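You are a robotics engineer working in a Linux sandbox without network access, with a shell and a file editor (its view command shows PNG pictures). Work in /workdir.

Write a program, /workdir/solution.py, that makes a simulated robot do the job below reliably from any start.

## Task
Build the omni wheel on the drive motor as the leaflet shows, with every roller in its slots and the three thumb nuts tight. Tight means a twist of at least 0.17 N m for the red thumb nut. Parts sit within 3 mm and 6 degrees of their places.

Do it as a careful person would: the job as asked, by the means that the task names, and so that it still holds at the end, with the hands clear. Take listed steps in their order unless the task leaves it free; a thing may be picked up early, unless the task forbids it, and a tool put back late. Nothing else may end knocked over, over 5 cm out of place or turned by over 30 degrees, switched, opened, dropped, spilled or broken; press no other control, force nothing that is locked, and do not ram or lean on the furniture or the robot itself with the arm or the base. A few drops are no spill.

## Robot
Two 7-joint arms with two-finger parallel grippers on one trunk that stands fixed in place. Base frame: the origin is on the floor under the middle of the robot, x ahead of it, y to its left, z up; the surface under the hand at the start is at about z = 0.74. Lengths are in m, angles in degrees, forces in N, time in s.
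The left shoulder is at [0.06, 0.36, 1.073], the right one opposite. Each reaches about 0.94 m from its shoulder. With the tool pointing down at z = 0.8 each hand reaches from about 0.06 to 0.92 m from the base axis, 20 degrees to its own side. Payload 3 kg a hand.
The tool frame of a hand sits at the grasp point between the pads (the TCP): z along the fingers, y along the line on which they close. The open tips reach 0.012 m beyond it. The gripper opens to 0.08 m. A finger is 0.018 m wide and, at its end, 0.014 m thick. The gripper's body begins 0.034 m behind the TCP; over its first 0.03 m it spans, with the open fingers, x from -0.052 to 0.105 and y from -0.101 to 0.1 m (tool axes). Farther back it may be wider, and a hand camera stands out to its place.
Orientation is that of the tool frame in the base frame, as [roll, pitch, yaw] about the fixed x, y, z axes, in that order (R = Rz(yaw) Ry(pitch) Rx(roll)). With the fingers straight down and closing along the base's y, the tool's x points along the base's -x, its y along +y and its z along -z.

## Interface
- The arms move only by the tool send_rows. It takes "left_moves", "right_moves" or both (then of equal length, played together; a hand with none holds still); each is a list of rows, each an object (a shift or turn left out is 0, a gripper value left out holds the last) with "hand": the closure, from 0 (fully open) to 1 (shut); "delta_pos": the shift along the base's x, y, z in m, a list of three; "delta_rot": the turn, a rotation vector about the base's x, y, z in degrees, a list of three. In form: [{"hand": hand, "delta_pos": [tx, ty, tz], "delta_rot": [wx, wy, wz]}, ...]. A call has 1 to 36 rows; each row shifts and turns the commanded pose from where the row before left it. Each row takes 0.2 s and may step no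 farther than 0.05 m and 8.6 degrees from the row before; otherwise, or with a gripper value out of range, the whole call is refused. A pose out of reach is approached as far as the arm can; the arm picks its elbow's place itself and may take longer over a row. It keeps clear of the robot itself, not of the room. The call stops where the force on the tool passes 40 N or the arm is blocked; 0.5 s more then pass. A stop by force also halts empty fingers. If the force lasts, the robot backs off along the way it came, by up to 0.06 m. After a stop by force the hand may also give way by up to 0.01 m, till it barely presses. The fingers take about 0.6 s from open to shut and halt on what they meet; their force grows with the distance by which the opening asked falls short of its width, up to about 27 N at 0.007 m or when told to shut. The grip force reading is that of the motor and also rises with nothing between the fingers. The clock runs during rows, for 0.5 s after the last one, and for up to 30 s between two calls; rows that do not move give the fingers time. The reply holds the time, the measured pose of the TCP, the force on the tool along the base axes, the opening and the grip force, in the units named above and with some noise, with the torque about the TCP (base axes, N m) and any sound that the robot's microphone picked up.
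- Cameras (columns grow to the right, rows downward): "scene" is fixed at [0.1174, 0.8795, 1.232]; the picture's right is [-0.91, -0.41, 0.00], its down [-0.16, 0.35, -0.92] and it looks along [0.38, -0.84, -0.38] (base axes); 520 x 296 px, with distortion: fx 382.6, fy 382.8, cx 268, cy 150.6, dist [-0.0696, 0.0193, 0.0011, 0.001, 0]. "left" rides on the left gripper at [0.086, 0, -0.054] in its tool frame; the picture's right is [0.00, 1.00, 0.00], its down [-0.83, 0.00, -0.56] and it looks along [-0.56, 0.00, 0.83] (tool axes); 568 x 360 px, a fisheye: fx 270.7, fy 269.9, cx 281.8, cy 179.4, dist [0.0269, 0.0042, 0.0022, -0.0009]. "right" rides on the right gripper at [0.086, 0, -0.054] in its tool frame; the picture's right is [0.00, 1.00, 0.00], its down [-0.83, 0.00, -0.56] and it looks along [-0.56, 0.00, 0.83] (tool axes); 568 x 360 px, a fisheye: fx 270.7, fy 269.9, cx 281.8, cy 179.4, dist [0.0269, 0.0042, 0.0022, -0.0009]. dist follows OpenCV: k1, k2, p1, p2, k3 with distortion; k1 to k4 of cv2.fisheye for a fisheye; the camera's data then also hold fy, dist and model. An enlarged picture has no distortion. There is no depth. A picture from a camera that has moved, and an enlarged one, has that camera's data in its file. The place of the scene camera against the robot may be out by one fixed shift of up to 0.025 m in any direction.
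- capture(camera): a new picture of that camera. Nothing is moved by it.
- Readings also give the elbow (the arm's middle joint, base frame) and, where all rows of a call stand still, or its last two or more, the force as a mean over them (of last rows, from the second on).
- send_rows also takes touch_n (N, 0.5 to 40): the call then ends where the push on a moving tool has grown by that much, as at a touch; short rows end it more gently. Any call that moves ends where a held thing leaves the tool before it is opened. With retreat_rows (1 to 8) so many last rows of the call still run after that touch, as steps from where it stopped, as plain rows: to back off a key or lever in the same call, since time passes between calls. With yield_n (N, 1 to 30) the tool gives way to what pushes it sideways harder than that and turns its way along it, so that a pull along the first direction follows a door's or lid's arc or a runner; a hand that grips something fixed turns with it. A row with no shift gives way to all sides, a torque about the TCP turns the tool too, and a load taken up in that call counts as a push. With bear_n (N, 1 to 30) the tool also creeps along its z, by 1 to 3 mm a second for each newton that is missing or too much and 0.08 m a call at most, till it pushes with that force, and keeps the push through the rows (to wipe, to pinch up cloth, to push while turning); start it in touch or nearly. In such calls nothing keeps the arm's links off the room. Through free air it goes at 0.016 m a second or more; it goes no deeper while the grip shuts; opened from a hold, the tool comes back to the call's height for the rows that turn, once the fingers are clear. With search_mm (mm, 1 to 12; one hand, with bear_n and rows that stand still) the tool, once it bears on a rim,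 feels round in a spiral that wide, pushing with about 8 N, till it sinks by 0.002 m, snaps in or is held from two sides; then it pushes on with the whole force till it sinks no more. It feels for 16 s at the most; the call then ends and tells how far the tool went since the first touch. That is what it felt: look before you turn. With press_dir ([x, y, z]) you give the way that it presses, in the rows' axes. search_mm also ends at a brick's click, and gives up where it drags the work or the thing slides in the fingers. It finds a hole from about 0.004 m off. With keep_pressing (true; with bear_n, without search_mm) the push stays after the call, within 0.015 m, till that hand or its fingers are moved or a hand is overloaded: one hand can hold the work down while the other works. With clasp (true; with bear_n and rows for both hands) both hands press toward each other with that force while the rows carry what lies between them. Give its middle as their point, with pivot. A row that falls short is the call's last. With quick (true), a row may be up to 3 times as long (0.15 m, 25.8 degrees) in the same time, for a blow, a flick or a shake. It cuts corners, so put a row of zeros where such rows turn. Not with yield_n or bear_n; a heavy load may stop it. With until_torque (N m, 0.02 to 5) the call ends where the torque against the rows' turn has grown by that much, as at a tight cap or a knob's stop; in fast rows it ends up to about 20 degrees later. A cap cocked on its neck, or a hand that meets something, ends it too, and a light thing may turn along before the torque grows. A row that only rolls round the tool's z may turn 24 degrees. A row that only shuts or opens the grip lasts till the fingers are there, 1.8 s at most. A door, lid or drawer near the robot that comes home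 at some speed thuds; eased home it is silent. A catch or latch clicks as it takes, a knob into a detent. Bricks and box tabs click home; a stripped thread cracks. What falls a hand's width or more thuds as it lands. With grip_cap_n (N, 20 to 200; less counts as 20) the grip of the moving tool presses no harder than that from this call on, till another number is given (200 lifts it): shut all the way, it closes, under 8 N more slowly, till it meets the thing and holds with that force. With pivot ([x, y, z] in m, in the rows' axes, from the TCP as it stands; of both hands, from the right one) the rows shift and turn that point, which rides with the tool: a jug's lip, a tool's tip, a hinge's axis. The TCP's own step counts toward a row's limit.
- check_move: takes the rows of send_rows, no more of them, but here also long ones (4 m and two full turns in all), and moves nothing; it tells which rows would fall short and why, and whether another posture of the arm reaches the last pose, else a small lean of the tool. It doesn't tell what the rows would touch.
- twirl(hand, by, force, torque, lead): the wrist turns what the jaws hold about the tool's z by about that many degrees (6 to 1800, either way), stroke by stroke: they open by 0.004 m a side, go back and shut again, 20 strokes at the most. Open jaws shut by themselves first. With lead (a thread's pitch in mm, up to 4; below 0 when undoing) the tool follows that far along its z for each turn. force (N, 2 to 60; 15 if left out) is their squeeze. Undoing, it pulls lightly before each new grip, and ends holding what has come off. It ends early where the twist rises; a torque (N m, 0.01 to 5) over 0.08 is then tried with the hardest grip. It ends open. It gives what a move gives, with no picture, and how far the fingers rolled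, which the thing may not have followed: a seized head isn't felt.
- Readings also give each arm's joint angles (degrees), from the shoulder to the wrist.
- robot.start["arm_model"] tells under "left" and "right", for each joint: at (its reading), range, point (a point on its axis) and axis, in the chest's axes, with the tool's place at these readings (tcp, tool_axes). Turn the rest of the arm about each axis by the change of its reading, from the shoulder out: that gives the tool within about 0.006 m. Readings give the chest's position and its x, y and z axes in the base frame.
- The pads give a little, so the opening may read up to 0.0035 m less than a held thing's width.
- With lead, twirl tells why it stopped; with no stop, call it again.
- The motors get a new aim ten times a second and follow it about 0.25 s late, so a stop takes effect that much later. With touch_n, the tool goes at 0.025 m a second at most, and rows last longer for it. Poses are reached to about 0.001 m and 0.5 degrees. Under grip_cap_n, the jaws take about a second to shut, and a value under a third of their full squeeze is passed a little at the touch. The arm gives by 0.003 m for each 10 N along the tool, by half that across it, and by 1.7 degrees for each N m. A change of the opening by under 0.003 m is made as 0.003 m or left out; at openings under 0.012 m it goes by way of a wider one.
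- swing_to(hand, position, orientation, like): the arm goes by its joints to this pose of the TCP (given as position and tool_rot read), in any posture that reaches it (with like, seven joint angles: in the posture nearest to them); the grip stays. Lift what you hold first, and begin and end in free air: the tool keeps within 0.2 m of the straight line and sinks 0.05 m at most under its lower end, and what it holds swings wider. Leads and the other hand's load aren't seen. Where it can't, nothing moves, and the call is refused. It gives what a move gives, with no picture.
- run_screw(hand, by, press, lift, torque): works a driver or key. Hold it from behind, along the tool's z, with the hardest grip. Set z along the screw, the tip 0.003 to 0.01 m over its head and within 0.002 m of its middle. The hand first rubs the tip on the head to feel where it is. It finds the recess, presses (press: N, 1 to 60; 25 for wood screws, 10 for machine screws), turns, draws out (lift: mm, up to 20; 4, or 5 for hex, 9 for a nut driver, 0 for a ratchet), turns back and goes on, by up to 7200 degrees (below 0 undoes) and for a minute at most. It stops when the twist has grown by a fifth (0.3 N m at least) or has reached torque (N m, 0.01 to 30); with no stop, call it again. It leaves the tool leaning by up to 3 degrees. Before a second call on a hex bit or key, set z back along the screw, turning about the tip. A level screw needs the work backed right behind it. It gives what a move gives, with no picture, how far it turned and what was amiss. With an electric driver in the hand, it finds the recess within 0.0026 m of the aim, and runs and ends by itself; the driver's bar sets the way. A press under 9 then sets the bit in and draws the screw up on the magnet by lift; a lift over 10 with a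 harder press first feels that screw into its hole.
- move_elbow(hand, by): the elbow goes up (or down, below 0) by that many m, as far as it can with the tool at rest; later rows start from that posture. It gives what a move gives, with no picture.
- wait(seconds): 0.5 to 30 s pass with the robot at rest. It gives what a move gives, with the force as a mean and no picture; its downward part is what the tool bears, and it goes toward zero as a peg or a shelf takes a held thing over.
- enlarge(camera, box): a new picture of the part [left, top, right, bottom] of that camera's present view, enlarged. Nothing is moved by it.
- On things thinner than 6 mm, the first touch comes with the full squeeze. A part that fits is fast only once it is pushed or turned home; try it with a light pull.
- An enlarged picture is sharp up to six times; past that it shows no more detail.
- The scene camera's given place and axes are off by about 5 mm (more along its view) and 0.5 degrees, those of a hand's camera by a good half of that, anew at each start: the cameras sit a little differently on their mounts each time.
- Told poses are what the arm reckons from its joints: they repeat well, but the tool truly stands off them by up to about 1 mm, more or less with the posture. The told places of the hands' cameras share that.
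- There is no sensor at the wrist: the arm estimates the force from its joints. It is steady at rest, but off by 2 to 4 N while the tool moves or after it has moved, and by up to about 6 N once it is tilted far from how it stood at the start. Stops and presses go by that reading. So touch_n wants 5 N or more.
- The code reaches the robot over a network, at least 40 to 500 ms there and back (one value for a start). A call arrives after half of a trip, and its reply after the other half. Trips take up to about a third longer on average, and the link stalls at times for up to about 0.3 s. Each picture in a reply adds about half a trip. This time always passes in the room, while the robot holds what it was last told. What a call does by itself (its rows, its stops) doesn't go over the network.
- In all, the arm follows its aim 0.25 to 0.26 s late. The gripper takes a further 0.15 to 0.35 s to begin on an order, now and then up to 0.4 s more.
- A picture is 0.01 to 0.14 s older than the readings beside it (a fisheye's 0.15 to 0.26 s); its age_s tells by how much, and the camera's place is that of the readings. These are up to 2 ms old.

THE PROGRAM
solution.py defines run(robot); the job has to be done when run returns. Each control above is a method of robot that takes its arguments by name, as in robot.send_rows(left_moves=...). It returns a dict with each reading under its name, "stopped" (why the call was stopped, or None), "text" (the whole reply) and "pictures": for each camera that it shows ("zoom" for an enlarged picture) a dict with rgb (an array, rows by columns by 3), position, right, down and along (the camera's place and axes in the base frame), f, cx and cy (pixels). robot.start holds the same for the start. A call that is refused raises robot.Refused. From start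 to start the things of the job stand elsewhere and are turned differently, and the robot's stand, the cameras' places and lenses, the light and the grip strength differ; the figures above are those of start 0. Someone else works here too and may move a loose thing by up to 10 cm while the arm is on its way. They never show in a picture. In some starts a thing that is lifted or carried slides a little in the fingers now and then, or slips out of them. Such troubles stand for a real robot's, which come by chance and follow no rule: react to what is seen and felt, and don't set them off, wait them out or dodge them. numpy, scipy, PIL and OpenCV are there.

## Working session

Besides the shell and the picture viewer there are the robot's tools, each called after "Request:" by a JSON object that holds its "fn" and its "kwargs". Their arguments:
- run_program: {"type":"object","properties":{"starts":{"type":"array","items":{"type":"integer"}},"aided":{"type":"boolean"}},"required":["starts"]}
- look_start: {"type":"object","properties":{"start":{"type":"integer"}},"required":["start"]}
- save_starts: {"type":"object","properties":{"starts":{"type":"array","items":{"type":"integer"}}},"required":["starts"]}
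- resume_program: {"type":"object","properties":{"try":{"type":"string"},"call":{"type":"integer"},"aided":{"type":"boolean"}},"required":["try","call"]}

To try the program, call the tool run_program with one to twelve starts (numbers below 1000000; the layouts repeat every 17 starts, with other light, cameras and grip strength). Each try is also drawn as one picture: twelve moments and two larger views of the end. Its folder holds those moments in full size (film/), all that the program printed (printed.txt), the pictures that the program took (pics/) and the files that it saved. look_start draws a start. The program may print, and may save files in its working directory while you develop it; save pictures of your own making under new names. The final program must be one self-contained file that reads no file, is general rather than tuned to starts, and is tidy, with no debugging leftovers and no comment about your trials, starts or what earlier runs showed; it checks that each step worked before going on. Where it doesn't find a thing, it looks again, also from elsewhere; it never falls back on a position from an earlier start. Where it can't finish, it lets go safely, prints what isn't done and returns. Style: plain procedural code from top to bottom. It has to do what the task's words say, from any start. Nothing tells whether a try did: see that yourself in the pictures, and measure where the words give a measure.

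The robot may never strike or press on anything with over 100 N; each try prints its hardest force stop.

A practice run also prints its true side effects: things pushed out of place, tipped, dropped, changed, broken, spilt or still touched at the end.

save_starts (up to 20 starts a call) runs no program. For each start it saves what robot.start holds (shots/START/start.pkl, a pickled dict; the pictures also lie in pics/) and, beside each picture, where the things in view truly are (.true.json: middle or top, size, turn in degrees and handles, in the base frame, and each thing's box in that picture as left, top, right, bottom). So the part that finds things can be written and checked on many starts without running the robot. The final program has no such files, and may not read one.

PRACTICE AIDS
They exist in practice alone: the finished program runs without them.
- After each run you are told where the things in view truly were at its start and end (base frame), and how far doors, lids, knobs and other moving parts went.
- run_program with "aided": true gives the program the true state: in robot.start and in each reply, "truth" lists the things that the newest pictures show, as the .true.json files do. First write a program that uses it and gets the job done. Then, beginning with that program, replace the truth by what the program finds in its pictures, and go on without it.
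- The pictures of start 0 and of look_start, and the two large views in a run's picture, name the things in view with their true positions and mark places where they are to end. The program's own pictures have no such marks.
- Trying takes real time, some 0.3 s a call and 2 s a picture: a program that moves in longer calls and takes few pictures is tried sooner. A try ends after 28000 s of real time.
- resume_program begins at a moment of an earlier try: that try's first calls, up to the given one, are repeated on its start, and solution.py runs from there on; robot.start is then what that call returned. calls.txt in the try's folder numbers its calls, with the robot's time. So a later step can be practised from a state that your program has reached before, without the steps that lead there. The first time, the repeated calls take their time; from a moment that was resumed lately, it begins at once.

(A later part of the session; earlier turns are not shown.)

```bash
cd /workdir && cat src/40_scene.py src/50_planning.py
```

```text
# ---------------------------------------------------------------- what is known of the table

SHAPES = (ORANGE, GREY, WHITE, RING, ROLLER, NUT, BUSH)
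MOTOR_CLOUDS = ([box((-0.065, 0.065), (-0.065, 0.065), (0.0, BASE_TOP), 0.01), drum(0.04, BASE_TOP, FLANGE_TOP),
                 drum(0.008, FLANGE_TOP, SHAFT_TOP)] + [drum(0.003, FLANGE_TOP, STUD_TOP, stud) for stud in STUDS])


def is_flat(shape):
    return "edges" in shape


def cloud_of(thing):
    return placed(thing["pose"], thing["shape"]["cloud"])


def seat_of(part):
    """The place of a part of the wheel, in the base frame."""
    return compose(state["motor"], part["pose"])


def mounted():
    return [part for part in state["parts"] if part["on"]]


def loose(shape):
    return [thing for thing in state["things"] if thing["shape"] is shape]


def forget(thing):
    state["things"] = [other for other in state["things"] if other is not thing]


def on_wheel(pose):
    return pose[0][2] > TABLE + FLANGE_TOP


def astray(part):
    """The loose things of a part's shape that lie at its place on the wheel without being seated."""
    return [thing for thing in loose(part["shape"]) if on_wheel(thing["pose"]) and apart(thing["pose"][0], seat_of(part)[0]) < 0.02]


def lacking(shape):
    """How many things of a shape are still to be mounted but not known to lie anywhere."""
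    return max(0, sum(part["shape"] is shape and not part["on"] for part in state["parts"]) - len(loose(shape)))


def fixed_clouds(parts=None):
    """The leaflet, the motor and the parts on it: those that are mounted unless others are named."""
    if not state["motor"]:
        return []
    return ([placed(state["leaflet"], LEAFLET_CLOUD)] + [placed(state["motor"], cloud) for cloud in MOTOR_CLOUDS]
            + [placed(state["motor"], cloud_of(part)) for part in parts or mounted()])


def obstacles(without=None):
    columns = [drum(0.085, TABLE, shoulder(arm)[2] + 0.08, shoulder(arm)) for arm in HANDS]
    return np.vstack(columns + fixed_clouds() + [cloud_of(thing) for thing in state["things"] if thing is not without])


def standing_over(z):
    """What may hide something at this height from the cameras."""
    return [np.maximum(cloud, [-9, -9, z]) for cloud in fixed_clouds() if cloud[:, 2].max() > z + 0.003]


def take_note(view):
    """Brings the list of loose things up to date with a picture."""
    size = view["image"].shape[0]
    for shape in SHAPES:
        if not loose(shape) and not lacking(shape):
            continue
        hiding = standing_over(TABLE + shape["height"]) + fixed_clouds()[:1]
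        if shape is NUT or shape is BUSH:
            hiding += [cloud_of(thing) for thing in loose(ORANGE)]
        poses = (find_flat if is_flat(shape) else find_small)(view, shape, hiding)
        if shape is BUSH and not poses:
            poses = find_small(view, FALLEN_BUSH, hiding)[:1]
        seen = unhidden(view, hiding)
        for thing in loose(shape):
            replaced = any(is_flat(shape) or shape is BUSH or apart(pose[0], thing["pose"][0]) < 0.016 for pose in poses)
            if replaced or sample(seen, np.clip(project(view, cloud_of(thing)), 0, size)).all():
                forget(thing)
        state["things"] += [{"shape": shape, "pose": pose} for pose in poses]


def note_bare_table(view):
    """Keeps the places that show nothing but table top, as spots to set things aside."""
    grain = 0.005
    centre, half = footprint(view, TABLE)
    image, seen, places = plan_of(view, centre, half, grain, ())
    shares = image / (image.sum(2, keepdims=True) + 1)
    wood = (np.abs(shares - WOOD / WOOD.sum()).sum(2) < 0.09) & (image.sum(2) > 0.6 * WOOD.sum()) & (seen > 0)
    bare = cv2.erode(wood.astype(np.uint8), np.ones((17, 17), np.uint8), borderValue=0)
    state["bare"] += list(places[::6, ::6][bare[::6, ::6] > 0])


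def overview(hand, x, y, height=0.58, far=0.34):
    """A picture of the table from high over a place."""
    frame = rot_y(22) @ DOWN
    travel(hand, (np.array([x, y, TABLE + height]) - frame @ MOUNT[0], frame))
    set_fingers(hand, 0.08)
    return look(hand, box((x - 0.28, x + far), (y - 0.3, y + 0.3), (TABLE, TABLE)))


def look_down(point, distance, radius, hands=HANDS, yaws=range(-180, 180, 30)):
    """A picture of the surroundings of a point from nearly straight above, and the hand that took it."""
    hand = travel_to_any([viewpoint(point, distance, yaw, 20, 8) for yaw in yaws], hands)
    set_fingers(hand, 0.08)
    return look(hand, circle(radius, point[2], 12, point)), hand


def survey():
    """Looks over the whole table."""
    for hand, y in (("left", 0.42), ("right", 0.03), ("right", -0.33)):
        view = overview(hand, 0.44, y)
        take_note(view)
        note_bare_table(view)


def search():
    """Looks for the things that are lacking: where the last trouble was, over the whole table, then place by place."""
    motor = state["motor"][0]
    places = [state["trouble at"], None] + [motor + 0.13 * direction(angle) for angle in (0, 90, 180, 270)]
    places += [(x, y) for x, sign in ((0.62, 1), (0.36, -1)) for y in sign * np.linspace(-0.55, 0.55, 6)]
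    for place in places[0 if state["bare"] else 1:]:
        if not any(lacking(shape) for shape in SHAPES):
            break
        try:
            if place is None:
                survey()
            else:
                take_note(look_down(np.r_[place[:2], TABLE], 0.36, 0.19)[0])
        except Trouble as trouble:
            recover(trouble)
    state["unfound"] = sum(lacking(shape) for shape in SHAPES)


def find_motor_and_leaflet():
    for x, y, height in ((0.44, 0.05, 0.58), (0.5, -0.05, 0.52), (0.4, 0.12, 0.5), (0.46, -0.15, 0.58)):
        view = overview("right", x, y, height, 0.5)
        leaflet = find_leaflet(view)
        motor = leaflet and find_motor(view, [placed(leaflet, LEAFLET_CLOUD)])
        if motor:
            state.update(leaflet=leaflet, motor=motor)
            return
    raise Trouble("the motor and the leaflet were not found")


def calibrate(hand):
    """Finds how the camera sits on this hand, and the motor's place, from four views of the motor."""
    motor = state["motor"]
    middle, yaws = motor[0] + 0.07 * UP, np.arange(-180, 180, 15)
    joints, awkward = postures(hand, [viewpoint(middle, 0.25, yaw, 0, 27) for yaw in yaws])
    spin, views = 25 * (len(state["failed"]) % 3), []
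    for wrist, tilt in ((40, 0), (-45, 0), (-130, 0), (-90, 28)):
        yaw = yaws[np.argmin(np.abs(joints[:, 6] - wrist - spin) + 100 * awkward)]
        travel(hand, viewpoint(middle, 0.25, yaw, tilt, 27 - 0.6 * tilt))
        views.append(look(hand, motor[0] + np.vstack([circle(0.092, 0, 12), circle(0.035, STUD_TOP, 12)])))
    options = [[match_pose(view, MOTOR, motor, (angle - 2, angle, angle + 2)) for view in views] for angle in (0, 90, 180, 270)]
    best = max(options, key=lambda option: sum(score for score, _ in option))
    poses = [fit(view, MOTOR, guess, (0.003, 0.005, 0.4, 2))[0] for view, (_, guess) in zip(views, best)]
    correction, motor, quality = solve_mount(views, poses)
    if quality < 0.45:
        raise Trouble("the %s camera's views of the motor do not agree" % hand)
    state["mount"][hand], state["motor"] = correction, motor
    state["calibrated"].append(hand)


# ---------------------------------------------------------------- choosing grips

HOVER = 0.11
NUT_GAP = 0.034


def hold(grip, width, gap, penalty=0.0, mounts=True):
    """A way to hold a thing: the tool's pose in the thing's frame, the width between the pads and the opening around it."""
    return {"held": inverse(grip), "width": width, "gap": gap, "penalty": penalty, "mounts": mounts}


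def from_above(tip, tilt):
    """A tool pose, leaning away from its camera by a tilt, whose lowest fingertip corner is as deep as this point."""
    frame = rot_y(tilt) @ DOWN
    return np.array(tip) + 0.009 * abs(np.sin(np.radians(tilt))) * UP - FINGERTIP * frame[:, 2], frame


def plate_holds(shape, depth, tilts):
    """The pads wedge into two gaps, between the hub and the arms that flank the gap between them."""
    return [hold(compose((np.zeros(3), rot_z(shape["gaps_at"])),
                         from_above((0.034 - 0.003 * np.tan(np.radians(tilt)), 0, -depth), tilt)), 0.072, 0.08, tilt / 60)
            for tilt in tilts]


def spins(step, first=(np.zeros(3), np.eye(3))):
    return [((first[0], first[1] @ rot_z(angle)), 0.0) for angle in range(0, 360, step)]


# drop: how far over its place a thing is let go, at the least and at the most. turns: the turns that leave it as it is,
# each with a cost. play: how far it may be seen off its place, sideways, in height and in lean.
# The bush's last hold serves to stand it up when it has fallen over.
END_GRIP = (np.array([-FINGERTIP - AXLE_RADIUS - 0.0012, 0, 0]), rot_y(90) @ rot_z(90))
FLAT = {"turns": spins(60), "play": (0.004, 0.002, 1.5)}
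GREY.update(FLAT, drop=(0.0, 0.002), holds=plate_holds(GREY, 0.0105, (14, 24)))
ORANGE.update(FLAT, drop=(0.0, 0.002), holds=plate_holds(ORANGE, 0.012, (0, 14, 24)))
WHITE.update(FLAT, drop=(0.0, 0.011), holds=plate_holds(WHITE, 0.0065, (0, 10)))
RING.update(FLAT, drop=(0.0, 0.003),
            holds=[hold(compose((np.zeros(3), rot_z(angle)), from_above((0, 0, -0.0055), tilt)), 0.078, 0.08, abs(tilt) / 60)
                   for angle in (0, 30) for tilt in (0, 15, -15, 30)])
BUSH.update(drop=(0.029, 0.032), turns=spins(15) + spins(15, (-BUSH_HEIGHT * UP, rot_x(180))), play=(0.0025, 0.007, 9.0),
            holds=[hold(from_above((0, 0, -0.009 - tilt / 8000), tilt), 2 * BUSH_RADIUS, 0.036, tilt / 60, tilt < 20)
                   for tilt in (0, 8, 15, 30, 42)]
            + [hold(backed((-0.007 * UP, rot_y(68) @ DOWN), 0.006), 2 * BUSH_RADIUS, 0.036, 2.5, False)])
NUT.update(drop=(0.0, 0.002), turns=spins(15), play=(0.0025, 0.008, 9.0),
           holds=[hold(from_above((0, 0, -0.0115 - abs(tilt) / 20000), tilt), 0.024, NUT_GAP, abs(tilt) / 40, tilt < 30)
                  for tilt in (0, 7, 15, -12, 24, -24, 36)])
ROLLER.update(drop=(0.0, 0.004), play=(0.0022, 0.003, 9.0),
              turns=[((np.zeros(3), rot_x(flip) @ rot_z(lean)), abs(lean) / 50)
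                     for flip in (0, 180) for lean in (0, 8, -8, 18, -18, 30, -30)],
              holds=[hold(END_GRIP, 2 * ROLLER_HALF, 0.046)]
              + [hold(compose((np.zeros(3), rot_y(-90)), from_above((0, 0, -0.004 - abs(tilt) / 10000), tilt)),
                      2 * ROLLER_RADIUS, 0.034, abs(tilt) / 60, False) for tilt in (0, 10, -10, 20, -20, 32)])


def tool_at(pose, held):
    """The tool's pose that has a held thing at this pose."""
    return compose(pose, inverse(held))


def variants(shape, pose):
    return [(compose(pose, change), penalty) for change, penalty in shape["turns"]]


def least_costly(costs, extra):
    """The lowest sum of a cost and its dearer extra, which is worked out only where it can matter; and its number."""
    best = (np.inf, None)
    for number in np.argsort(costs):
        if costs[number] >= best[0]:
            break
        total = costs[number] + extra(number)
        if total < best[0]:
            best = (total, number)
    return best


def best_pick(hand, thing, way, cloud):
    """Cost of the best pick of a thing with this hold, and the thing's pose turned to suit it."""
    options = variants(thing["shape"], thing["pose"])
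    poses = [tool_at(pose, way["held"]) for pose, _ in options]
    costs = reach_costs(hand, poses, [backed(pose, HOVER) for pose in poses]) + [penalty for _, penalty in options]
    screens = cloud[cloud[:, 2] > max(TABLE + 0.05, thing["pose"][0][2] + 0.06)]

    def cramped(number):
        room = clearance(poses[number], way["gap"], cloud)
        hover = backed(poses[number], HOVER)
        if room < 0.002 or clearance(hover, way["gap"], cloud) < 0.02:
            return np.inf
        eye = placed(hover, MOUNT[0])
        ray = eye - thing["pose"][0]
        beside = screens - thing["pose"][0] - np.outer(np.clip((screens[:, 2] - thing["pose"][0][2]) / ray[2], 0, 1), ray)
        hidden = np.linalg.norm(beside, axis=1).min() < 0.015
        return np.inf if hidden else max(0.0, 1 - room / 0.004) + 0.3 * max(0.0, 1 - room / 0.012)

    cost, number = least_costly(costs, cramped)
    return cost, number is not None and options[number][0]


def release_height(pose, gap, cloud, least, most):
    """How far over a pose the hand has to stay to be clear of everything; infinite if that is more than the most."""
    height = least
    while height <= most:
        room = clearance(raised(pose, height), gap, cloud)
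        if room >= 0.0008:
            return height
        height += max(0.0003, 0.0008 - room)
    return np.inf


def best_seat(hand, shape, way, seats, cloud):
    """Cost of the best way to set a thing with this hold on one of the seats, its pose there, and that seat's number."""
    options = [(pose, penalty, number) for number, seat in enumerate(seats) for pose, penalty in variants(shape, seat)]
    poses = [tool_at(pose, way["held"]) for pose, _, _ in options]
    costs = reach_costs(hand, poses, [raised(pose, 0.1) for pose in poses]) + [option[1] for option in options]
    leaflet = fixed_clouds()[0]

    def cramped(number):
        near_leaflet = clearance(raised(poses[number], 0.02), way["gap"], leaflet) < 0.018
        return np.inf if near_leaflet else 60 * release_height(poses[number], way["gap"], cloud, *shape["drop"])

    cost, number = least_costly(costs, cramped)
    return (cost,) + ((None, None) if number is None else options[number][::2])


def plan(things, seats, mounting):
    """The best hand, thing and hold with which to bring one of these like things to one of the seats, or None."""
    best, seatings = None, {}
    for thing in things:
        cloud = obstacles(thing)
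        for hand in HANDS:
            for kind, way in enumerate(thing["shape"]["holds"]):
                if mounting and not way["mounts"]:
                    continue
                if (hand, kind) not in seatings:
                    seatings[hand, kind] = best_seat(hand, thing["shape"], way, seats, cloud)[0]
                cost = (seatings[hand, kind] - 0.6 * parked(hand) + way["penalty"]
                        + 10 * min(0.19, apart(thing["pose"][0], state["motor"][0])))
                if cost < (best["cost"] if best else np.inf):
                    pick_cost, pose = best_pick(hand, thing, way, cloud)
                    if cost + pick_cost < (best["cost"] if best else np.inf):
                        best = {"cost": cost + pick_cost, "hand": hand, "thing": thing, "way": way, "pose": pose,
                                "tries": 2 * mounting}
    return best


def spare_seats(shape, near):
    """Poses on the bare table, close to a place, where a thing is out of the way and easy to take again."""
    radius = np.linalg.norm(shape["cloud"][:, :2], axis=1).max() if is_flat(shape) else AXLE_HALF
    cloud = obstacles()
    spots = [spot for spot in state["bare"] if 0.3 < spot[0] < 0.7 and abs(spot[1]) < 0.6
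             and apart(spot, state["motor"][0]) > 0.18 + radius and placed(inverse(state["leaflet"]), spot)[0] < -0.07 - radius]
    rooms = [np.linalg.norm(cloud[:, :2] - spot[:2], axis=1).min() - radius for spot in spots]
    costs = [apart(spot, near) + 12 * max(0.0, 0.035 - room) if room > 0.008 else np.inf for spot, room in zip(spots, rooms)]
    frames = [rot_z(angle) @ rot_y(90) for angle in (0, 60, 120)] if shape is ROLLER else [np.eye(3)]
    return [(spots[number] + shape["height"] * UP, frame)
            for number in np.argsort(costs)[:12:3] if np.isfinite(costs[number]) for frame in frames]


def trapped(thing):
    """Whether the finished wheel would leave no easy way to take this loose thing."""
    cloud = np.vstack(fixed_clouds(state["parts"]) + [obstacles(thing)])
    return (apart(thing["pose"][0], state["motor"][0]) < 0.19
            and all(best_pick(hand, thing, way, cloud)[0] + way["penalty"] - 0.6 * parked(hand) > 1.2
                    for way in thing["shape"]["holds"] for hand in HANDS))


def in_the_way(shape):
    """The loose things that have to be moved aside before one of this shape is mounted."""
    others = [thing for thing in state["things"] if thing["shape"] is not shape]
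    found = [thing for thing in others if on_wheel(thing["pose"]) or (shape is GREY and trapped(thing))]
    for plate in loose(shape) if is_flat(shape) else ():
        radius = np.linalg.norm(shape["cloud"][:, :2], axis=1).max()
        found += [thing for thing in others if not is_flat(thing["shape"])
                  and np.linalg.norm((cloud_of(thing) - plate["pose"][0])[:, :2], axis=1).min() < radius]
    return found


def choices(parts):
    """Picks that bring one of these like parts nearer to its place, the most fitting first; None for those that fail."""
    shape = parts[0]["shape"]
    wanted = [thing for thing in loose(shape) if on_wheel(thing["pose"])] or loose(shape)
    neighbours = [thing for thing in state["things"] if thing["shape"] is not shape
                  and any(apart(thing["pose"][0], other["pose"][0]) < 0.12 for other in wanted)]
    for thing in in_the_way(shape) + [None] + wanted + neighbours:
        if thing is None:
            yield plan(wanted, [seat_of(part) for part in parts], True)
        else:
            seats = spare_seats(thing["shape"], thing["pose"][0])
            yield seats and plan([thing], seats, False)
```

```bash
cd /workdir && cat src/60_handling.py src/70_steps.py
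```

```text
# ---------------------------------------------------------------- picking and setting down

def around(shape, pose, margin=0.012):
    """The corners of a box around a thing, to frame a picture."""
    cloud = placed(pose, shape["cloud"])
    return box(*zip(cloud.min(0) - [margin, margin, 0], cloud.max(0) + [margin, margin, 0]))


def refit(view, shape, guess, spread, reach):
    """A close fit that leaves out what the motor and its parts hide."""
    return fit_closely(view, shape, guess, spread, reach, standing_over(placed(guess, shape["cloud"])[:, 2].max()))


def locate(hand, thing, reach):
    """Takes a picture of a loose thing and sets its pose right; forgets it if it is not there."""
    shape = thing["shape"]
    view = look(hand, around(shape, thing["pose"]))
    pose, quality = refit(view, shape, thing["pose"], (0.004, 0.004, shape["sway"], 8), reach)
    if quality < 0.6:
        forget(thing)
        raise Trouble("the %s is not where it was" % shape["name"])
    thing["pose"] = pose


def pick(choice):
    """Takes a loose thing in the chosen way and lifts it."""
    hand, thing, way = choice["hand"], choice["thing"], choice["way"]
    shape = thing["shape"]
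    thing["pose"] = choice["pose"]
    travel(hand, backed(tool_at(thing["pose"], way["held"]), HOVER))
    set_fingers(hand, way["gap"])
    for distance, reach in ((0.035, 0.006), (0.0, 0.002)):
        locate(hand, thing, reach)
        grip = tool_at(thing["pose"], way["held"])
        if clearance(grip, way["gap"], obstacles(thing)) < 0.0005:
            raise Trouble("there is no room to grip the %s that way" % shape["name"])
        stopped = move(hand, backed(grip, distance), 0.015) if distance else feel(hand, grip)
        if stopped and np.linalg.norm(tool(hand)[0] - grip[0]) > 0.0015:
            forget(thing)
            raise Trouble("the fingers met something over the %s" % shape["name"])
    settle(hand, grip)
    width = set_fingers(hand, 0.0)
    forget(thing)
    if not -0.005 < width - way["width"] < 0.004:
        set_fingers(hand, max(way["gap"], min(0.08, width + 0.008)))
        raise Trouble("the grip on the %s closed to %.1f mm" % (shape["name"], 1000 * width))
    state["load"][hand] = {"shape": shape, "held": compose(inverse(tool(hand)), thing["pose"]), "way": way, "width": width,
                           "tries": choice["tries"], "origin": thing["pose"]}
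    move(hand, raised(tool(hand), 0.008), 0.004)
    check_load(hand)
    if on_wheel(thing["pose"]):
        rise(hand)
    else:
        move(hand, backed(raised(grip, 0.008), HOVER))
    check_load(hand)
    if is_flat(shape) and abs(thing["pose"][0][2] - shape["height"] - TABLE) < 0.003:
        state["bare"].append(np.r_[thing["pose"][0][:2], TABLE])


def check_load(hand):
    load = state["load"][hand]
    if opening(hand) < load["width"] - 0.004:
        raise Trouble("the %s slipped out of the fingers" % load["shape"]["name"])


def measure_load(hand, more=()):
    """Sees how the thing lies in the fingers. The picture shows more points too, and is returned."""
    load = state["load"][hand]
    view = look(hand, np.vstack([around(load["shape"], compose(tool(hand), load["held"]), 0.007), *more]))
    check_load(hand)
    pose, quality = None, -1.0
    for slide in ((0, 0, 0), (0.007, 0, 0.003), (-0.007, 0, 0.003), (0, 0, 0.007)):
        if quality < 0.8:
            guess = compose(view["tool"], (load["held"][0] + slide, load["held"][1]))
            pose, quality = max((pose, quality), fit_closely(view, load["shape"], guess, (0.002, 0.002, 4, 3), 0.003),
                                key=lambda result: result[1])
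    if quality < 0.55:
        raise Trouble("the %s is not seen well in the fingers" % load["shape"]["name"])
    load["held"] = compose(inverse(view["tool"]), pose)
    return view


def let_go(hand, pose):
    """Opens the fingers and draws them up. The load becomes a loose thing at this pose, which is returned."""
    load = state["load"][hand]
    set_fingers(hand, load["way"]["gap"])
    thing = {"shape": load["shape"], "pose": pose}
    state["load"][hand] = None
    state["things"].append(thing)
    move(hand, raised(tool(hand), 0.012), 0.006)
    move(hand, raised(tool(hand), 0.075))
    return thing


def set_aside(hand):
    """Sets the load down on a bare spot of the table, or else where it came from."""
    load = state["load"][hand]
    seats = spare_seats(load["shape"], tool(hand)[0])
    seat = (seats and best_seat(hand, load["shape"], load["way"], seats, obstacles())[1]) or load["origin"]
    travel(hand, raised(tool_at(seat, load["way"]["held"]), 0.1))
    if load["tries"] == 0:
        load["tries"] -= 1
        measure_load(hand)
    goal = tool_at(seat, load["held"])
    if not move(hand, raised(goal, 0.03), 0.015):
        feel(hand, raised(goal, min(0.02, release_height(goal, load["way"]["gap"], obstacles(), 0.0, 0.02))), 6)
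    check_load(hand)
    locate(hand, let_go(hand, seat), 0.006)


# ---------------------------------------------------------------- the wheel

NUT_STARTED = 0.1422
NUT_TWISTS = (0.23, 0.19)


def wheel_parts():
    """The parts in the leaflet's order, with their places in the motor's frame. Like parts share a step."""
    z = FLANGE_TOP
    steps = [(BUSH, [((z + BUSH_HEIGHT) * UP, np.eye(3))])]
    for shape in (GREY, ORANGE, WHITE, RING):
        z += shape["height"]
        steps.append((shape, [(z * UP, np.eye(3))]))
        if shape is GREY or shape is ORANGE:
            steps.append((ROLLER, [(ROLLER_CIRCLE * direction(angle) + (z - POCKET_SINK) * UP, rot_z(angle + 90) @ rot_y(90))
                                   for angle in shape["gaps_at"] + 60 * np.arange(6)]))
    steps.append((NUT, [(stud + NUT_STARTED * UP, np.eye(3)) for stud in STUDS]))
    return [{"shape": shape, "pose": pose, "step": step, "on": False, "turned": False, "tightened": 0}
            for step, (shape, poses) in enumerate(steps) for pose in poses]


def next_parts():
    """The parts of the first step that is not complete."""
    missing = [part for part in state["parts"] if not part["on"]]
    return [part for part in missing if part["step"] == missing[0]["step"]]


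def top_plate():
    """The uppermost plate or ring on the motor, or else the motor itself."""
    bare = {"shape": MOTOR, "pose": (np.zeros(3), np.eye(3)), "step": -1}
    return ([bare] + [part for part in mounted() if is_flat(part["shape"])])[-1]


def shift_motor(part, pose):
    """Takes the motor to stand where a part of it is seen at this pose."""
    state["motor"] = (np.r_[pose[0][:2], TABLE], rot_z(heading((pose[1] @ part["pose"][1].T)[:, 0])))


def track(view, hiding=()):
    """Follows the motor, which may slide on the table, by its uppermost plate. Tells whether that is in its place."""
    plate = top_plate()
    guess = seat_of(plate)
    covers = fixed_clouds()[1 + len(MOTOR_CLOUDS):] if plate["shape"] is MOTOR else standing_over(guess[0][2])
    pose, quality = fit_closely(view, plate["shape"], guess, (0.002, 0.001, 0.4, 1.5), 0.003, covers + list(hiding))
    found = quality > 0.55 and abs(pose[0][2] - guess[0][2]) < 0.003
    if found:
        shift_motor(plate, pose)
    return found


def inspect(view, part):
    """Whether a part is seen in its place, and its pose if it is seen there or near."""
    shape, seat = part["shape"], seat_of(part)
    pose, quality = refit(view, shape, seat, (0.002, 0.003, 3, 3), 0.004)
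    if quality < 0.58:
        return False, None
    sideways, height, lean = shape["play"]
    ray = (seat[0] - view["pose"][0]) / np.linalg.norm(seat[0] - view["pose"][0])
    tilt = np.degrees(np.cross(seat[1][:, 2], pose[1][:, 2]))
    seated = (np.linalg.norm(np.cross(pose[0] - seat[0], ray)) < sideways and pose[0][2] - seat[0][2] < height
              and np.linalg.norm(tilt) < lean and abs(tilt @ ray) < 2.5)
    return seated, no_lower(view, pose, seat[0][2])


def check_wheel(hands=HANDS):
    """Finds the motor anew and sees which of the small parts over its uppermost plate are in their places."""
    plate = top_plate()
    unsure = [part for part in state["parts"] if part["step"] == plate["step"] + 1 and not is_flat(part["shape"])]
    yaws, sightings = np.arange(-180, 180, 30), []
    for _ in range(3):
        centre = state["motor"][0] + max(FLANGE_TOP, plate["pose"][0][2]) * UP
        view, hand = look_down(centre, 0.2, 0.09, hands, yaws)
        yaws = yaws[np.abs(wrap(yaws - heading(-view["tool"][1][:, 0]))) > 40]
        if not track(view):
            wide = look_down(centre, 0.38, 0.2, (hand,))[0]
            score, pose = match_pose(wide, plate["shape"], seat_of(plate), np.arange(-28, 29, 2))
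            if score > 0.3:
                shift_motor(plate, pose)
            continue
        sightings = [(part, *inspect(view, part)) for part in unsure]
        for part, seated, _ in sightings:
            if seated:
                record(part, True)
        unsure = [part for part, seated, pose in sightings if not seated and (pose or part["on"])]
        if not unsure:
            state["doubt"] = False
            return
    if not sightings:
        raise Trouble("the motor was not found again")
    for part, seated, pose in sightings:
        if not seated and not part["turned"]:
            record(part, False, pose)
    state["doubt"] = False
    raise Trouble("a %s is not in its place" % unsure[0]["shape"]["name"])


def record(part, seated, pose=None):
    """Notes that a part is in its place, or that it is loose at a pose near it, or that it is not there."""
    part["on"] = seated
    for thing in astray(part):
        forget(thing)
    if pose and not seated:
        state["things"].append({"shape": part["shape"], "pose": pose})


def lower(hand, seat, entry):
    """Brings the load down onto its seat, which it begins to enter this far above, as far as the hand has room."""
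    load = state["load"][hand]
    move(hand, raised(tool_at(seat, load["held"]), entry + 0.016), 0.012)
    measure_load(hand)
    goal = tool_at(seat, load["held"])
    least, most = load["shape"]["drop"]
    drop = release_height(goal, load["way"]["gap"], obstacles(), least, most + 0.004)
    if not np.isfinite(drop):
        raise Trouble("the hand has no room to put the %s on" % load["shape"]["name"])
    if not feel(hand, raised(goal, entry + 0.004)):
        settle(hand, raised(goal, entry + 0.004))
    for size in (0.0, 0.0012, 0.002, 0.002):
        if size:
            wiggle(hand, seat[0], size)
        feel(hand, raised(goal, drop))
        check_load(hand)
        short = tool(hand)[0][2] - goal[0][2] - drop
        if short < 0.002:
            return
    if short > 0.0035:
        raise Trouble("the %s does not go down" % load["shape"]["name"])


def press_home(hand, pose):
    """Works a plate that hangs on the rollers' ends down, with the open fingers on either side of its hub."""
    travel_to_any([(pose[0] + 0.05 * UP, rot_z(heading(pose[1][:, 0]) + angle) @ DOWN) for angle in range(30, 360, 60)], (hand,))
    set_fingers(hand, 0.072)
    goal = (np.r_[pose[0][:2], pose[0][2] + FINGERTIP - 0.009], tool(hand)[1])
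    for size in (0.001, 0.002):
        feel(hand, goal)
        wiggle(hand, pose[0], size)
    feel(hand, goal)
    move(hand, raised(tool(hand), 0.1))


def put_on(hand, parts):
    """Mounts the load as one of these like parts and sees that it is in its place."""
    load = state["load"][hand]
    shape = load["shape"]
    load["tries"] -= 1
    parts = [part for part in parts if not astray(part)] or parts
    _, seat, number = best_seat(hand, shape, load["way"], [seat_of(part) for part in parts], obstacles())
    if not seat:
        raise Trouble("no way was found to mount the %s" % shape["name"])
    part, place = parts[number], compose(inverse(state["motor"]), seat)
    entry = 0.016 if shape is ROLLER else STUD_TOP + shape["height"] - place[0][2]
    travel(hand, raised(tool_at(seat, load["way"]["held"]), max(entry + 0.035, STUD_TOP + 0.04 - place[0][2])))
    state["doubt"] = True
    below = [] if is_flat(shape) else [placed(seat_of(top_plate()), 0.8 * top_plate()["shape"]["cloud"])]
    view = measure_load(hand, below)
    if below and not track(view, [placed(compose(view["tool"], load["held"]), shape["cloud"])]):
        raise Trouble("the motor is not where it was")
    seat = compose(state["motor"], place)
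    lower(hand, seat, entry)
    let_go(hand, seat)
    seated, pose = inspect(look(hand, around(shape, seat)), part)
    record(part, seated, pose or seat)
    if not seated:
        raise Trouble("the %s is not seen in its place" % shape["name"])
    state["doubt"] = False


def seat_plate(part):
    """Looks again at a plate that was not seen in its place, and presses it home if it hangs."""
    for _ in range(3):
        view, hand = look_down(seat_of(part)[0], 0.2, 0.09)
        seated, pose = inspect(view, part)
        if pose:
            record(part, seated, pose)
        if seated or (pose and part["shape"] is GREY):
            break
        if pose:
            press_home(hand, pose)
        else:
            state["failed"].append(state["aim"])
    state["doubt"] = False


def grip_nut(hand, nut):
    """Turns the open hand back, sees where the nut is and takes hold of it."""
    roll(hand, 100 - side(hand) * (joint_angles(hand)[6] + 45), 23.9)
    guess = seat_of(nut)
    pose, quality = fit_closely(look(hand, around(NUT, guess)), NUT, guess, (0.003, 0.003, 1, 8), 0.003)
    if quality < 0.65:
        raise Trouble("the nut is not seen on its stud")
    state["motor"] = (state["motor"][0] + (pose[0] - guess[0]) * [1, 1, 0], state["motor"][1])
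    nut["pose"] = (np.r_[nut["pose"][0][:2], pose[0][2] - TABLE], nut["pose"][1])
    grip = (pose[0], rot_z(heading(-tool(hand)[1][:, 0])) @ DOWN)
    if feel(hand, grip) if tool(hand)[0][2] - pose[0][2] > 0.005 else move(hand, grip):
        raise Trouble("the fingers met something over the nut")
    if abs(set_fingers(hand, 0.0) - 0.0235) > 0.003:
        raise Trouble("the fingers did not close on the nut")


def tighten(nut):
    """Screws a nut down stroke by stroke, until two strokes in a row meet the twist at once.

    Every stroke goes on as far as the grip holds. A grip that keeps slipping is asked for the smaller twist.
    """
    hand = travel_to_any([(seat_of(nut)[0] + 0.045 * UP, rot_z(yaw) @ DOWN) for yaw in range(-180, 180, 30)])
    set_fingers(hand, NUT_GAP)
    state["doubt"] = True
    firm = 0
    for stroke in range(28):
        try:
            grip_nut(hand, nut)
            nut["turned"] = True
            if nut["pose"][0][2] > top_plate()["pose"][0][2] + NUT_HEIGHT + 0.0013:
                roll(hand, -190, 23.9, 0.001)
            else:
                firm = firm + 1 if roll(hand, -42, 6, until_torque=NUT_TWISTS[stroke >= 20]) else 0
                roll(hand, -140, 15, until_torque=0.4)
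        finally:
            set_fingers(hand, NUT_GAP)
        if firm == 2:
            nut["tightened"] += 1
            state["doubt"] = False
            move(hand, raised(tool(hand), 0.06), 0.012)
            return
    raise Trouble("the nut does not get tight")


# ---------------------------------------------------------------- the job

def fetch(parts):
    """Picks up one of these like parts, or else a thing that has to be moved aside first."""
    shape = parts[0]["shape"]
    if lacking(shape) == len(parts) or sum(lacking(other) for other in SHAPES) > state["unfound"]:
        search()
    choice = next(filter(None, choices(parts)), None)
    if not choice:
        state["doubt"] = True
        raise Trouble("no %s was found that a hand can take" % shape["name"])
    if choice["tries"] and is_flat(shape) and not on_wheel(choice["pose"]):
        check_wheel((choice["hand"],))
    pick(choice)


def advance():
    """Does the next piece of work; tells whether the job is done."""
    parts = next_parts()
    holders = [hand for hand in HANDS if state["load"][hand]]
    slack = [part for part in mounted() if part["shape"] is NUT and part["tightened"] < (1 if parts else 2)]
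    covered = parts and is_flat(parts[0]["shape"]) and astray(parts[0])
    if len(state["calibrated"]) < 2:
        if not state["calibrated"] or state["failed"]:
            find_motor_and_leaflet()
        calibrate("left" if state["calibrated"] else "right")
    elif holders and state["load"][holders[0]]["tries"] > 0:
        put_on(holders[0], parts)
    elif holders:
        set_aside(holders[0])
    elif state["doubt"] and covered:
        seat_plate(parts[0])
    elif state["doubt"]:
        check_wheel()
    elif slack:
        tighten(slack[0])
    elif parts:
        fetch(parts)
    else:
        check_wheel()
        return True
    return False


def recover(trouble):
    """Remembers which aim failed, sees what the hands still hold and lifts them clear."""
    print("Trying again:", trouble)
    state["failed"].append(state["aim"])
    state["trouble at"] = tool(state["aim"][0])[0]
    for hand in HANDS:
        load = state["load"][hand]
        if load and opening(hand) < load["width"] - 0.004:
            state["load"][hand] = None
        rise(hand)


def withdraw():
    """Sets down what the hands still hold and takes them away from the work."""
    for hand in HANDS:
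        for _ in range(4):
            try:
                if state["load"][hand]:
                    set_aside(hand)
                park(hand)
                break
            except Trouble as trouble:
                recover(trouble)


def build():
    """Works on until the job is done or many attempts in a row have brought nothing; tells whether it is done."""
    best, idle = 0, 0
    while idle < 40:
        try:
            if advance():
                return True
        except Trouble as trouble:
            recover(trouble)
        progress = len(state["calibrated"]) + sum(part["on"] + part["tightened"] for part in state["parts"])
        idle += 1
        if progress > best:
            best, idle, state["failed"] = progress, 0, []
    return False


def run(robot):
    state.update({"robot": robot, "reading": robot.start, "mount": {hand: np.zeros(6) for hand in HANDS}, "calibrated": [],
                  "motor": None, "leaflet": None, "parts": wheel_parts(), "things": [], "bare": [], "unfound": 0,
                  "load": {hand: None for hand in HANDS}, "doubt": False, "failed": [], "trouble at": None})
    state["aim"] = ("right", tool("right"))
    rows = [{"delta_pos": [0.0, 0.0, 0.04]}] * 4
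    command("send_rows", left_moves=rows, right_moves=rows)
    done = build()
    withdraw()
    if done:
        print("The wheel is built and its three nuts are tight.")
    else:
        undone = [part["shape"]["name"] + (" (not tight)" if part["on"] else "") for part in state["parts"]
                  if not part["on"] or (part["shape"] is NUT and not part["tightened"])]
        print("Not done:", ", ".join(undone) or "the last check of the wheel")
```

```bash
cd /workdir && cat tmp/load.py && cat dev/hooks.py && ls runs/023_start39 | head -80 | tr '\n' ' ' && sed -n 1,200p runs/023_start39/log.txt | cut -c1-200 | sed -n 20,75p
```

```text
exec(open('/workdir/tmp/common.py').read())
SH={s['name']:s for s in SHAPES}
def conv(x):
    if isinstance(x,dict): return {k:conv(v) for k,v in x.items()}
    if isinstance(x,list): return [conv(v) for v in x]
    if isinstance(x,str) and x.startswith('@'): return SH[x[1:]]
    return x
class R: pass
def loadstate(run,c):
    s=conv(pickle.load(open(f'/workdir/runs/{run}/c{c:04d}.pkl','rb'))); r=R(); r.start=s.pop('_start'); rd=s.pop('_reading')
    state.clear(); state.update(s,robot=r,reading=rd)


import pickle as _pk, os as _os, base64 as _b64, zlib as _z, time as _t
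np.set_printoptions(precision=1, suppress=True, linewidth=200)
_n = [0]; _calls = [0]; _log = open('log.txt', 'w')
def say(*a):
    _log.write('%6.1f c%d ' % (state['reading']['time_s'], _calls[0]) + ' '.join(map(str, a)) + '\n'); _log.flush()
_print = print
def print(*a):
    say('TROUBLE' if not a[0].startswith('The wheel') else '', *a)
    if a[0].startswith('Not done'): _print('Not done')
def _wrap(name):
    def deco(f):
        old = globals()[name]
        globals()[name] = lambda *a, **k: f(old, *a, **k)
    return deco
def _rel(p, q):
    return '%s mm %s deg' % ((p[0] - q[0]) * 1000, Rotation.from_matrix(p[1] @ q[1].T).as_rotvec(degrees=True))
@_wrap('look')
def _(old, hand, points):
    v = old(hand, points); _calls[0] += 1
    d = dict(v); d['image'] = np.clip(np.round(v['image']), 0, 255).astype(np.uint8); d['side'] = hand; d['time'] = state['reading']['time_s']
    d['opening'] = opening(hand); d['mount'] = state['mount'][hand].copy(); d['points'] = np.asarray(points); d['state'] = _snap(False)
    d['image'] = cv2.imencode('.jpg', d['image'], [cv2.IMWRITE_JPEG_QUALITY, 97, cv2.IMWRITE_JPEG_SAMPLING_FACTOR, cv2.IMWRITE_JPEG_SAMPLING_FACTOR_444])[1]
    d['hand'] = []
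    _pk.dump(d, open('v%03d.pkl' % _n[0], 'wb')); v['n'] = _n[0]; _n[0] += 1
    return v
@_wrap('command')
def _(old, name, **k):
    r = old(name, **k)
    _calls[0] += 1
    extra = ' / '.join(l for l in r['text'].split('\n') if not l.startswith(('left', 'right', 'chest', 'time_s', 'stopped')))
    if (r['stopped'] and 'until_torque' not in k and 'touch_n' not in k) or extra.strip() or (r['stopped'] and 'touch_n' in k and 'changed by' not in r['stopped']):
        say('  !', name, (r['stopped'] or '')[:200], '|', extra[:200])
    return r
@_wrap('fit_closely')
def _(old, view, shape, guess, *a, **k):
    p, q = old(view, shape, guess, *a, **k)
    say('  fit v%s %s q=%.2f' % (view.get('n'), shape['name'], q), _rel(p, guess))
    _pk.dump((shape['name'], guess, p, q), open('f%03d.pkl' % view.get('n'), 'ab'))
    return p, q
@_wrap('take_note')
def _(old, view):
    old(view)
    say('note v%d' % view['n'], 'lacking', [(s['colour'], lacking(s)) for s in SHAPES if lacking(s)], 'loose', len(state['things']))
@_wrap('feel')
def _(old, hand, pose, *a, **k):
    r = old(hand, pose, *a, **k); say('  feel', 'TOUCH' if r else '', _rel(tool(hand), pose), 'F', state['reading'][hand + '_wrist_force']); return r
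@_wrap('set_fingers')
def _(old, hand, w):
    r = old(hand, w)
    if w == 0: say('  shut', r, state['reading'][hand + '_gripper_force'], state['reading'][hand + '_wrist_force'])
    return r
@_wrap('pick')
def _(old, c):
    g = tool_at(c['pose'], c['way']['held'])
    say('PICK' if c['tries'] else 'PICK-ASIDE', c['thing']['shape']['name'], c['hand'], 'cost %.2f' % c['cost'], c['pose'][0] * 1000, 'd %.0f' % (1000 * apart(c['pose'][0], state['motor'][0])), 'lean %.0f yaw %.0f' % (lean_of(g[1][:, 2]), heading(-g[1][:, 0])), 'w', c['way']['width'], postures(c['hand'], [g])[0][0].round())
    return old(c)
@_wrap('lower')
def _(old, hand, seat, entry):
    try: old(hand, seat, entry)
    finally: l = state['load'][hand]; say('  lowered', 'load-seat', _rel(compose(tool(hand), l['held']), seat), 'held', _rel(l['held'], l['way']['held']))
@_wrap('roll')
def _(old, hand, angle, *a, **k):
    q = joint_angles(hand)[6]; r = old(hand, angle, *a, **k)
    if k: say('  roll', angle, k, 'STOP' if r else 'free', 'turned %.0f' % abs(joint_angles(hand)[6] - q))
    return r
@_wrap('grip_nut')
def _(old, hand, nut):
    old(hand, nut); say('  nut z %.1f' % (1000 * nut['pose'][0][2]), hand, joint_angles(hand).round())
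@_wrap('calibrate')
def _(old, h):
    old(h); say('CAL', h, state['mount'][h][:3] * 1000, np.degrees(state['mount'][h][3:]), state['motor'][0] * 1000, '%.1f' % heading(state['motor'][1][:, 0]))
for _name in ('wiggle', 'press_home', 'check_wheel', 'seat_plate', 'tighten', 'set_aside', 'search', 'withdraw'):
    def _f(old, *a, _name=_name, **k):
        say(_name.upper()); return old(*a, **k)
    _wrap(_name)(_f)
@_wrap('advance')
def _(old):
    _pk.dump(_snap(), open('c%04d.pkl' % _calls[0], 'wb'))
    r = old()
    if r: say('DONE', state['motor'][0] * 1000, '%.1f' % heading(state['motor'][1][:, 0]))
    return r
@_wrap('run')
def _(old, robot):
    try:
        if 'BLOB' in globals(): restore(robot, BLOB, CALLS); build(); withdraw()
        else: old(robot)
    except Exception:
        import traceback; say('CRASH', traceback.format_exc()); _print('crash')
_SH = {s['name']: s for s in SHAPES}
def _conv(x, to):
    if isinstance(x, dict):
        if to and x.get('name') in _SH and 'outline' in x: return '@' + x['name']
        return {k: _conv(v, to) for k, v in x.items()}
    if isinstance(x, list): return [_conv(v, to) for v in x]
    if not to and isinstance(x, str) and x.startswith('@'): return _SH[x[1:]]
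    return x
def _snap(full=True):
    s = _conv({k: v for k, v in state.items() if k not in ('robot', 'reading') and (full or k != 'bare')}, True)
    if full:
        st = state['robot'].start
        s['_start'] = {k: st[k] for k in ('arm_model', 'chest position', 'chest axes')}
        s['_start']['pictures'] = {h: dict(st['pictures'][h], rgb=np.zeros(st['pictures'][h]['rgb'].shape[:2] + (0,))) for h in HANDS}
        s['_reading'] = {k: v for k, v in state['reading'].items() if k not in ('pictures', 'truth')}
    return s
def restore(robot, blob, calls):
    s = _conv(_pk.loads(_z.decompress(_b64.b64decode(blob))), False); s.pop('_reading')
    reading = dict(robot.start); robot.start.update(s.pop('_start')); _calls[0] = calls
    state.update(s, robot=robot, reading=reading)
    command('wait', seconds=0.5)
c0001.pkl c0018.pkl c0035.pkl c0064.pkl c0082.pkl c0101.pkl c0113.pkl c0114.pkl c0118.pkl c0119.pkl c0123.pkl c0124.pkl c0128.pkl c0129.pkl c0133.pkl c0134.pkl c0138.pkl c0139.pkl c0143.pkl c0144.pkl c0153.pkl c0154.pkl c0158.pkl c0159.pkl c0163.pkl c0164.pkl c0168.pkl c0169.pkl c0173.pkl c0174.pkl c0178.pkl c0179.pkl c0183.pkl c0184.pkl c0188.pkl c0189.pkl c0193.pkl c0194.pkl c0198.pkl c0199.pkl c0203.pkl c0204.pkl c0208.pkl c0209.pkl calls.txt f012.pkl f013.pkl f014.pkl f015.pkl f016.pkl f017.pkl f018.pkl f019.pkl f020.pkl f021.pkl f022.pkl f023.pkl f024.pkl f025.pkl f026.pkl f027.pkl f028.pkl f029.pkl f030.pkl f031.pkl f032.pkl f033.pkl f034.pkl f035.pkl f036.pkl f037.pkl f038.pkl f039.pkl film film.png log.txt pics printed.txt solution.py v000.pkl  175.9 c91   fit v17 blue roller q=0.97 [-1.3  0.7  0.4] mm [-0.5  0.2  0.2] deg
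 179.5 c94   fit v18 blue roller q=0.98 [ 0.3 -0.2 -0. ] mm [-0.2 -0.6 -0. ] deg
 182.6 c95   feel  [-0.3 -0.5  0.3] mm [0.1 0.4 0.3] deg F [0.7, -1.4, 0.4]
 187.6 c99   shut 0.0368 36.5 [0.7, -1.6, -0.5]
 190.6 c101 SET_ASIDE
 197.6 c106   fit v19 blue roller q=0.98 [ 0.2  0.3 -0.5] mm [0.4 0.2 0.1] deg
 202.4 c108   feel  [0.  0.1 0.8] mm [-0.1 -0.2  0.1] deg F [-0.7, -1.7, -0.6]
 208.2 c113   fit v20 blue roller q=0.97 [-0.2 -0.2 -0. ] mm [-0.  -0.   0.3] deg
 208.2 c113 TROUBLE Trying again: no grey star plate was found that a hand can take
 211.8 c114 CHECK_WHEEL
 218.4 c118   fit v21 drive motor q=0.78 [-0.1  0.5  0.5] mm [-0.  -0.1  0.2] deg
 218.4 c118   fit v21 brass bush q=0.94 [-0.2  0.1 -0.9] mm [-0.7 -6.1  0. ] deg
 218.4 c118 TROUBLE Trying again: no grey star plate was found that a hand can take
 221.7 c119 CHECK_WHEEL
 225.9 c123   fit v22 drive motor q=0.78 [0.1 0.3 0.7] mm [-0.1 -0.2  0.1] deg
 225.9 c123   fit v22 brass bush q=0.99 [-0.3  0.5  0.1] mm [-0.1 -0.6  0. ] deg
 225.9 c123 TROUBLE Trying again: no grey star plate was found that a hand can take
 229.1 c124 CHECK_WHEEL
 233.5 c128   fit v23 drive motor q=0.82 [-0.   0.1  0.4] mm [-0.1 -0.2 -0. ] deg
 233.5 c128   fit v23 brass bush q=0.97 [-0.6  0.6  0.5] mm [-0.4 -0.1  0. ] deg
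 233.5 c128 TROUBLE Trying again: no grey star plate was found that a hand can take
 236.4 c129 CHECK_WHEEL
 242.7 c133   fit v24 drive motor q=0.81 [-0.3 -0.5  0.6] mm [-0.  -0.1 -0.1] deg
 242.7 c133   fit v24 brass bush q=0.95 [-0.4 -0.  -0.3] mm [ 0.1  0.1 -0. ] deg
 242.7 c133 TROUBLE Trying again: no grey star plate was found that a hand can take
 245.8 c134 CHECK_WHEEL
 250.1 c138   fit v25 drive motor q=0.81 [0.1 0.  0.9] mm [-0.  -0.1  0.1] deg
 250.1 c138   fit v25 brass bush q=0.96 [-0.6  0.3  1.1] mm [-0.1 -0.2  0. ] deg
 250.1 c138 TROUBLE Trying again: no grey star plate was found that a hand can take
 252.8 c139 CHECK_WHEEL
 257.9 c143   fit v26 drive motor q=0.82 [0.  0.1 0.9] mm [-0.1 -0.2 -0. ] deg
 257.9 c143   fit v26 brass bush q=0.95 [-0.8  0.4  0.8] mm [-0.3 -0.3 -0. ] deg
 257.9 c143 TROUBLE Trying again: no grey star plate was found that a hand can take
 261.8 c144 CHECK_WHEEL
 279.6 c153   fit v27 drive motor q=0.80 [ 0.1 -0.3 -0.9] mm [ 0.1 -0.4 -0.2] deg
 279.6 c153   fit v27 brass bush q=0.94 [-0.7  0.2 -1.9] mm [-0.1 -0.  -0. ] deg
 279.6 c153 TROUBLE Trying again: no grey star plate was found that a hand can take
 283.0 c154 CHECK_WHEEL
 287.4 c158   fit v28 drive motor q=0.79 [ 0.3  0.3 -1. ] mm [-0.2 -0.4 -0.1] deg
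 287.4 c158   fit v28 brass bush q=0.88 [-0.6  0.4 -2.6] mm [-0.5 -5.4  0.1] deg
 287.4 c158 TROUBLE Trying again: no grey star plate was found that a hand can take
 291.1 c159 CHECK_WHEEL
 299.1 c163   fit v29 drive motor q=0.78 [-0.2  0.  -0.6] mm [-0.1  0.2  0.1] deg
 299.1 c163   fit v29 brass bush q=0.97 [ 0.   0.4 -0.5] mm [-0.1  0.1 -0. ] deg
 299.1 c163 TROUBLE Trying again: no grey star plate was found that a hand can take
 302.2 c164 CHECK_WHEEL
 308.3 c168   fit v30 drive motor q=0.78 [ 0.1 -0.2 -1.1] mm [ 0.2 -0.2 -0. ] deg
 308.3 c168   fit v30 brass bush q=0.95 [-0.5 -0.1 -2.1] mm [ 8.  -3.3 -0. ] deg
 308.3 c168 TROUBLE Trying again: no grey star plate was found that a hand can take
 311.6 c169 CHECK_WHEEL
 315.9 c173   fit v31 drive motor q=0.81 [-0.1 -0.1 -0.7] mm [ 0.1  0.1 -0. ] deg
 315.9 c173   fit v31 brass bush q=0.95 [-0.2  0.  -1. ] mm [-0. -0. -0.] deg
 315.9 c173 TROUBLE Trying again: no grey star plate was found that a hand can take
 320.4 c174 CHECK_WHEEL
 328.0 c178   fit v32 drive motor q=0.84 [ 0.1  0.2 -0.9] mm [-0.3 -0.1 -0.1] deg
 328.0 c178   fit v32 brass bush q=1.00 [-0.4  0.6 -0.9] mm [-0.2  0.   0. ] deg
```

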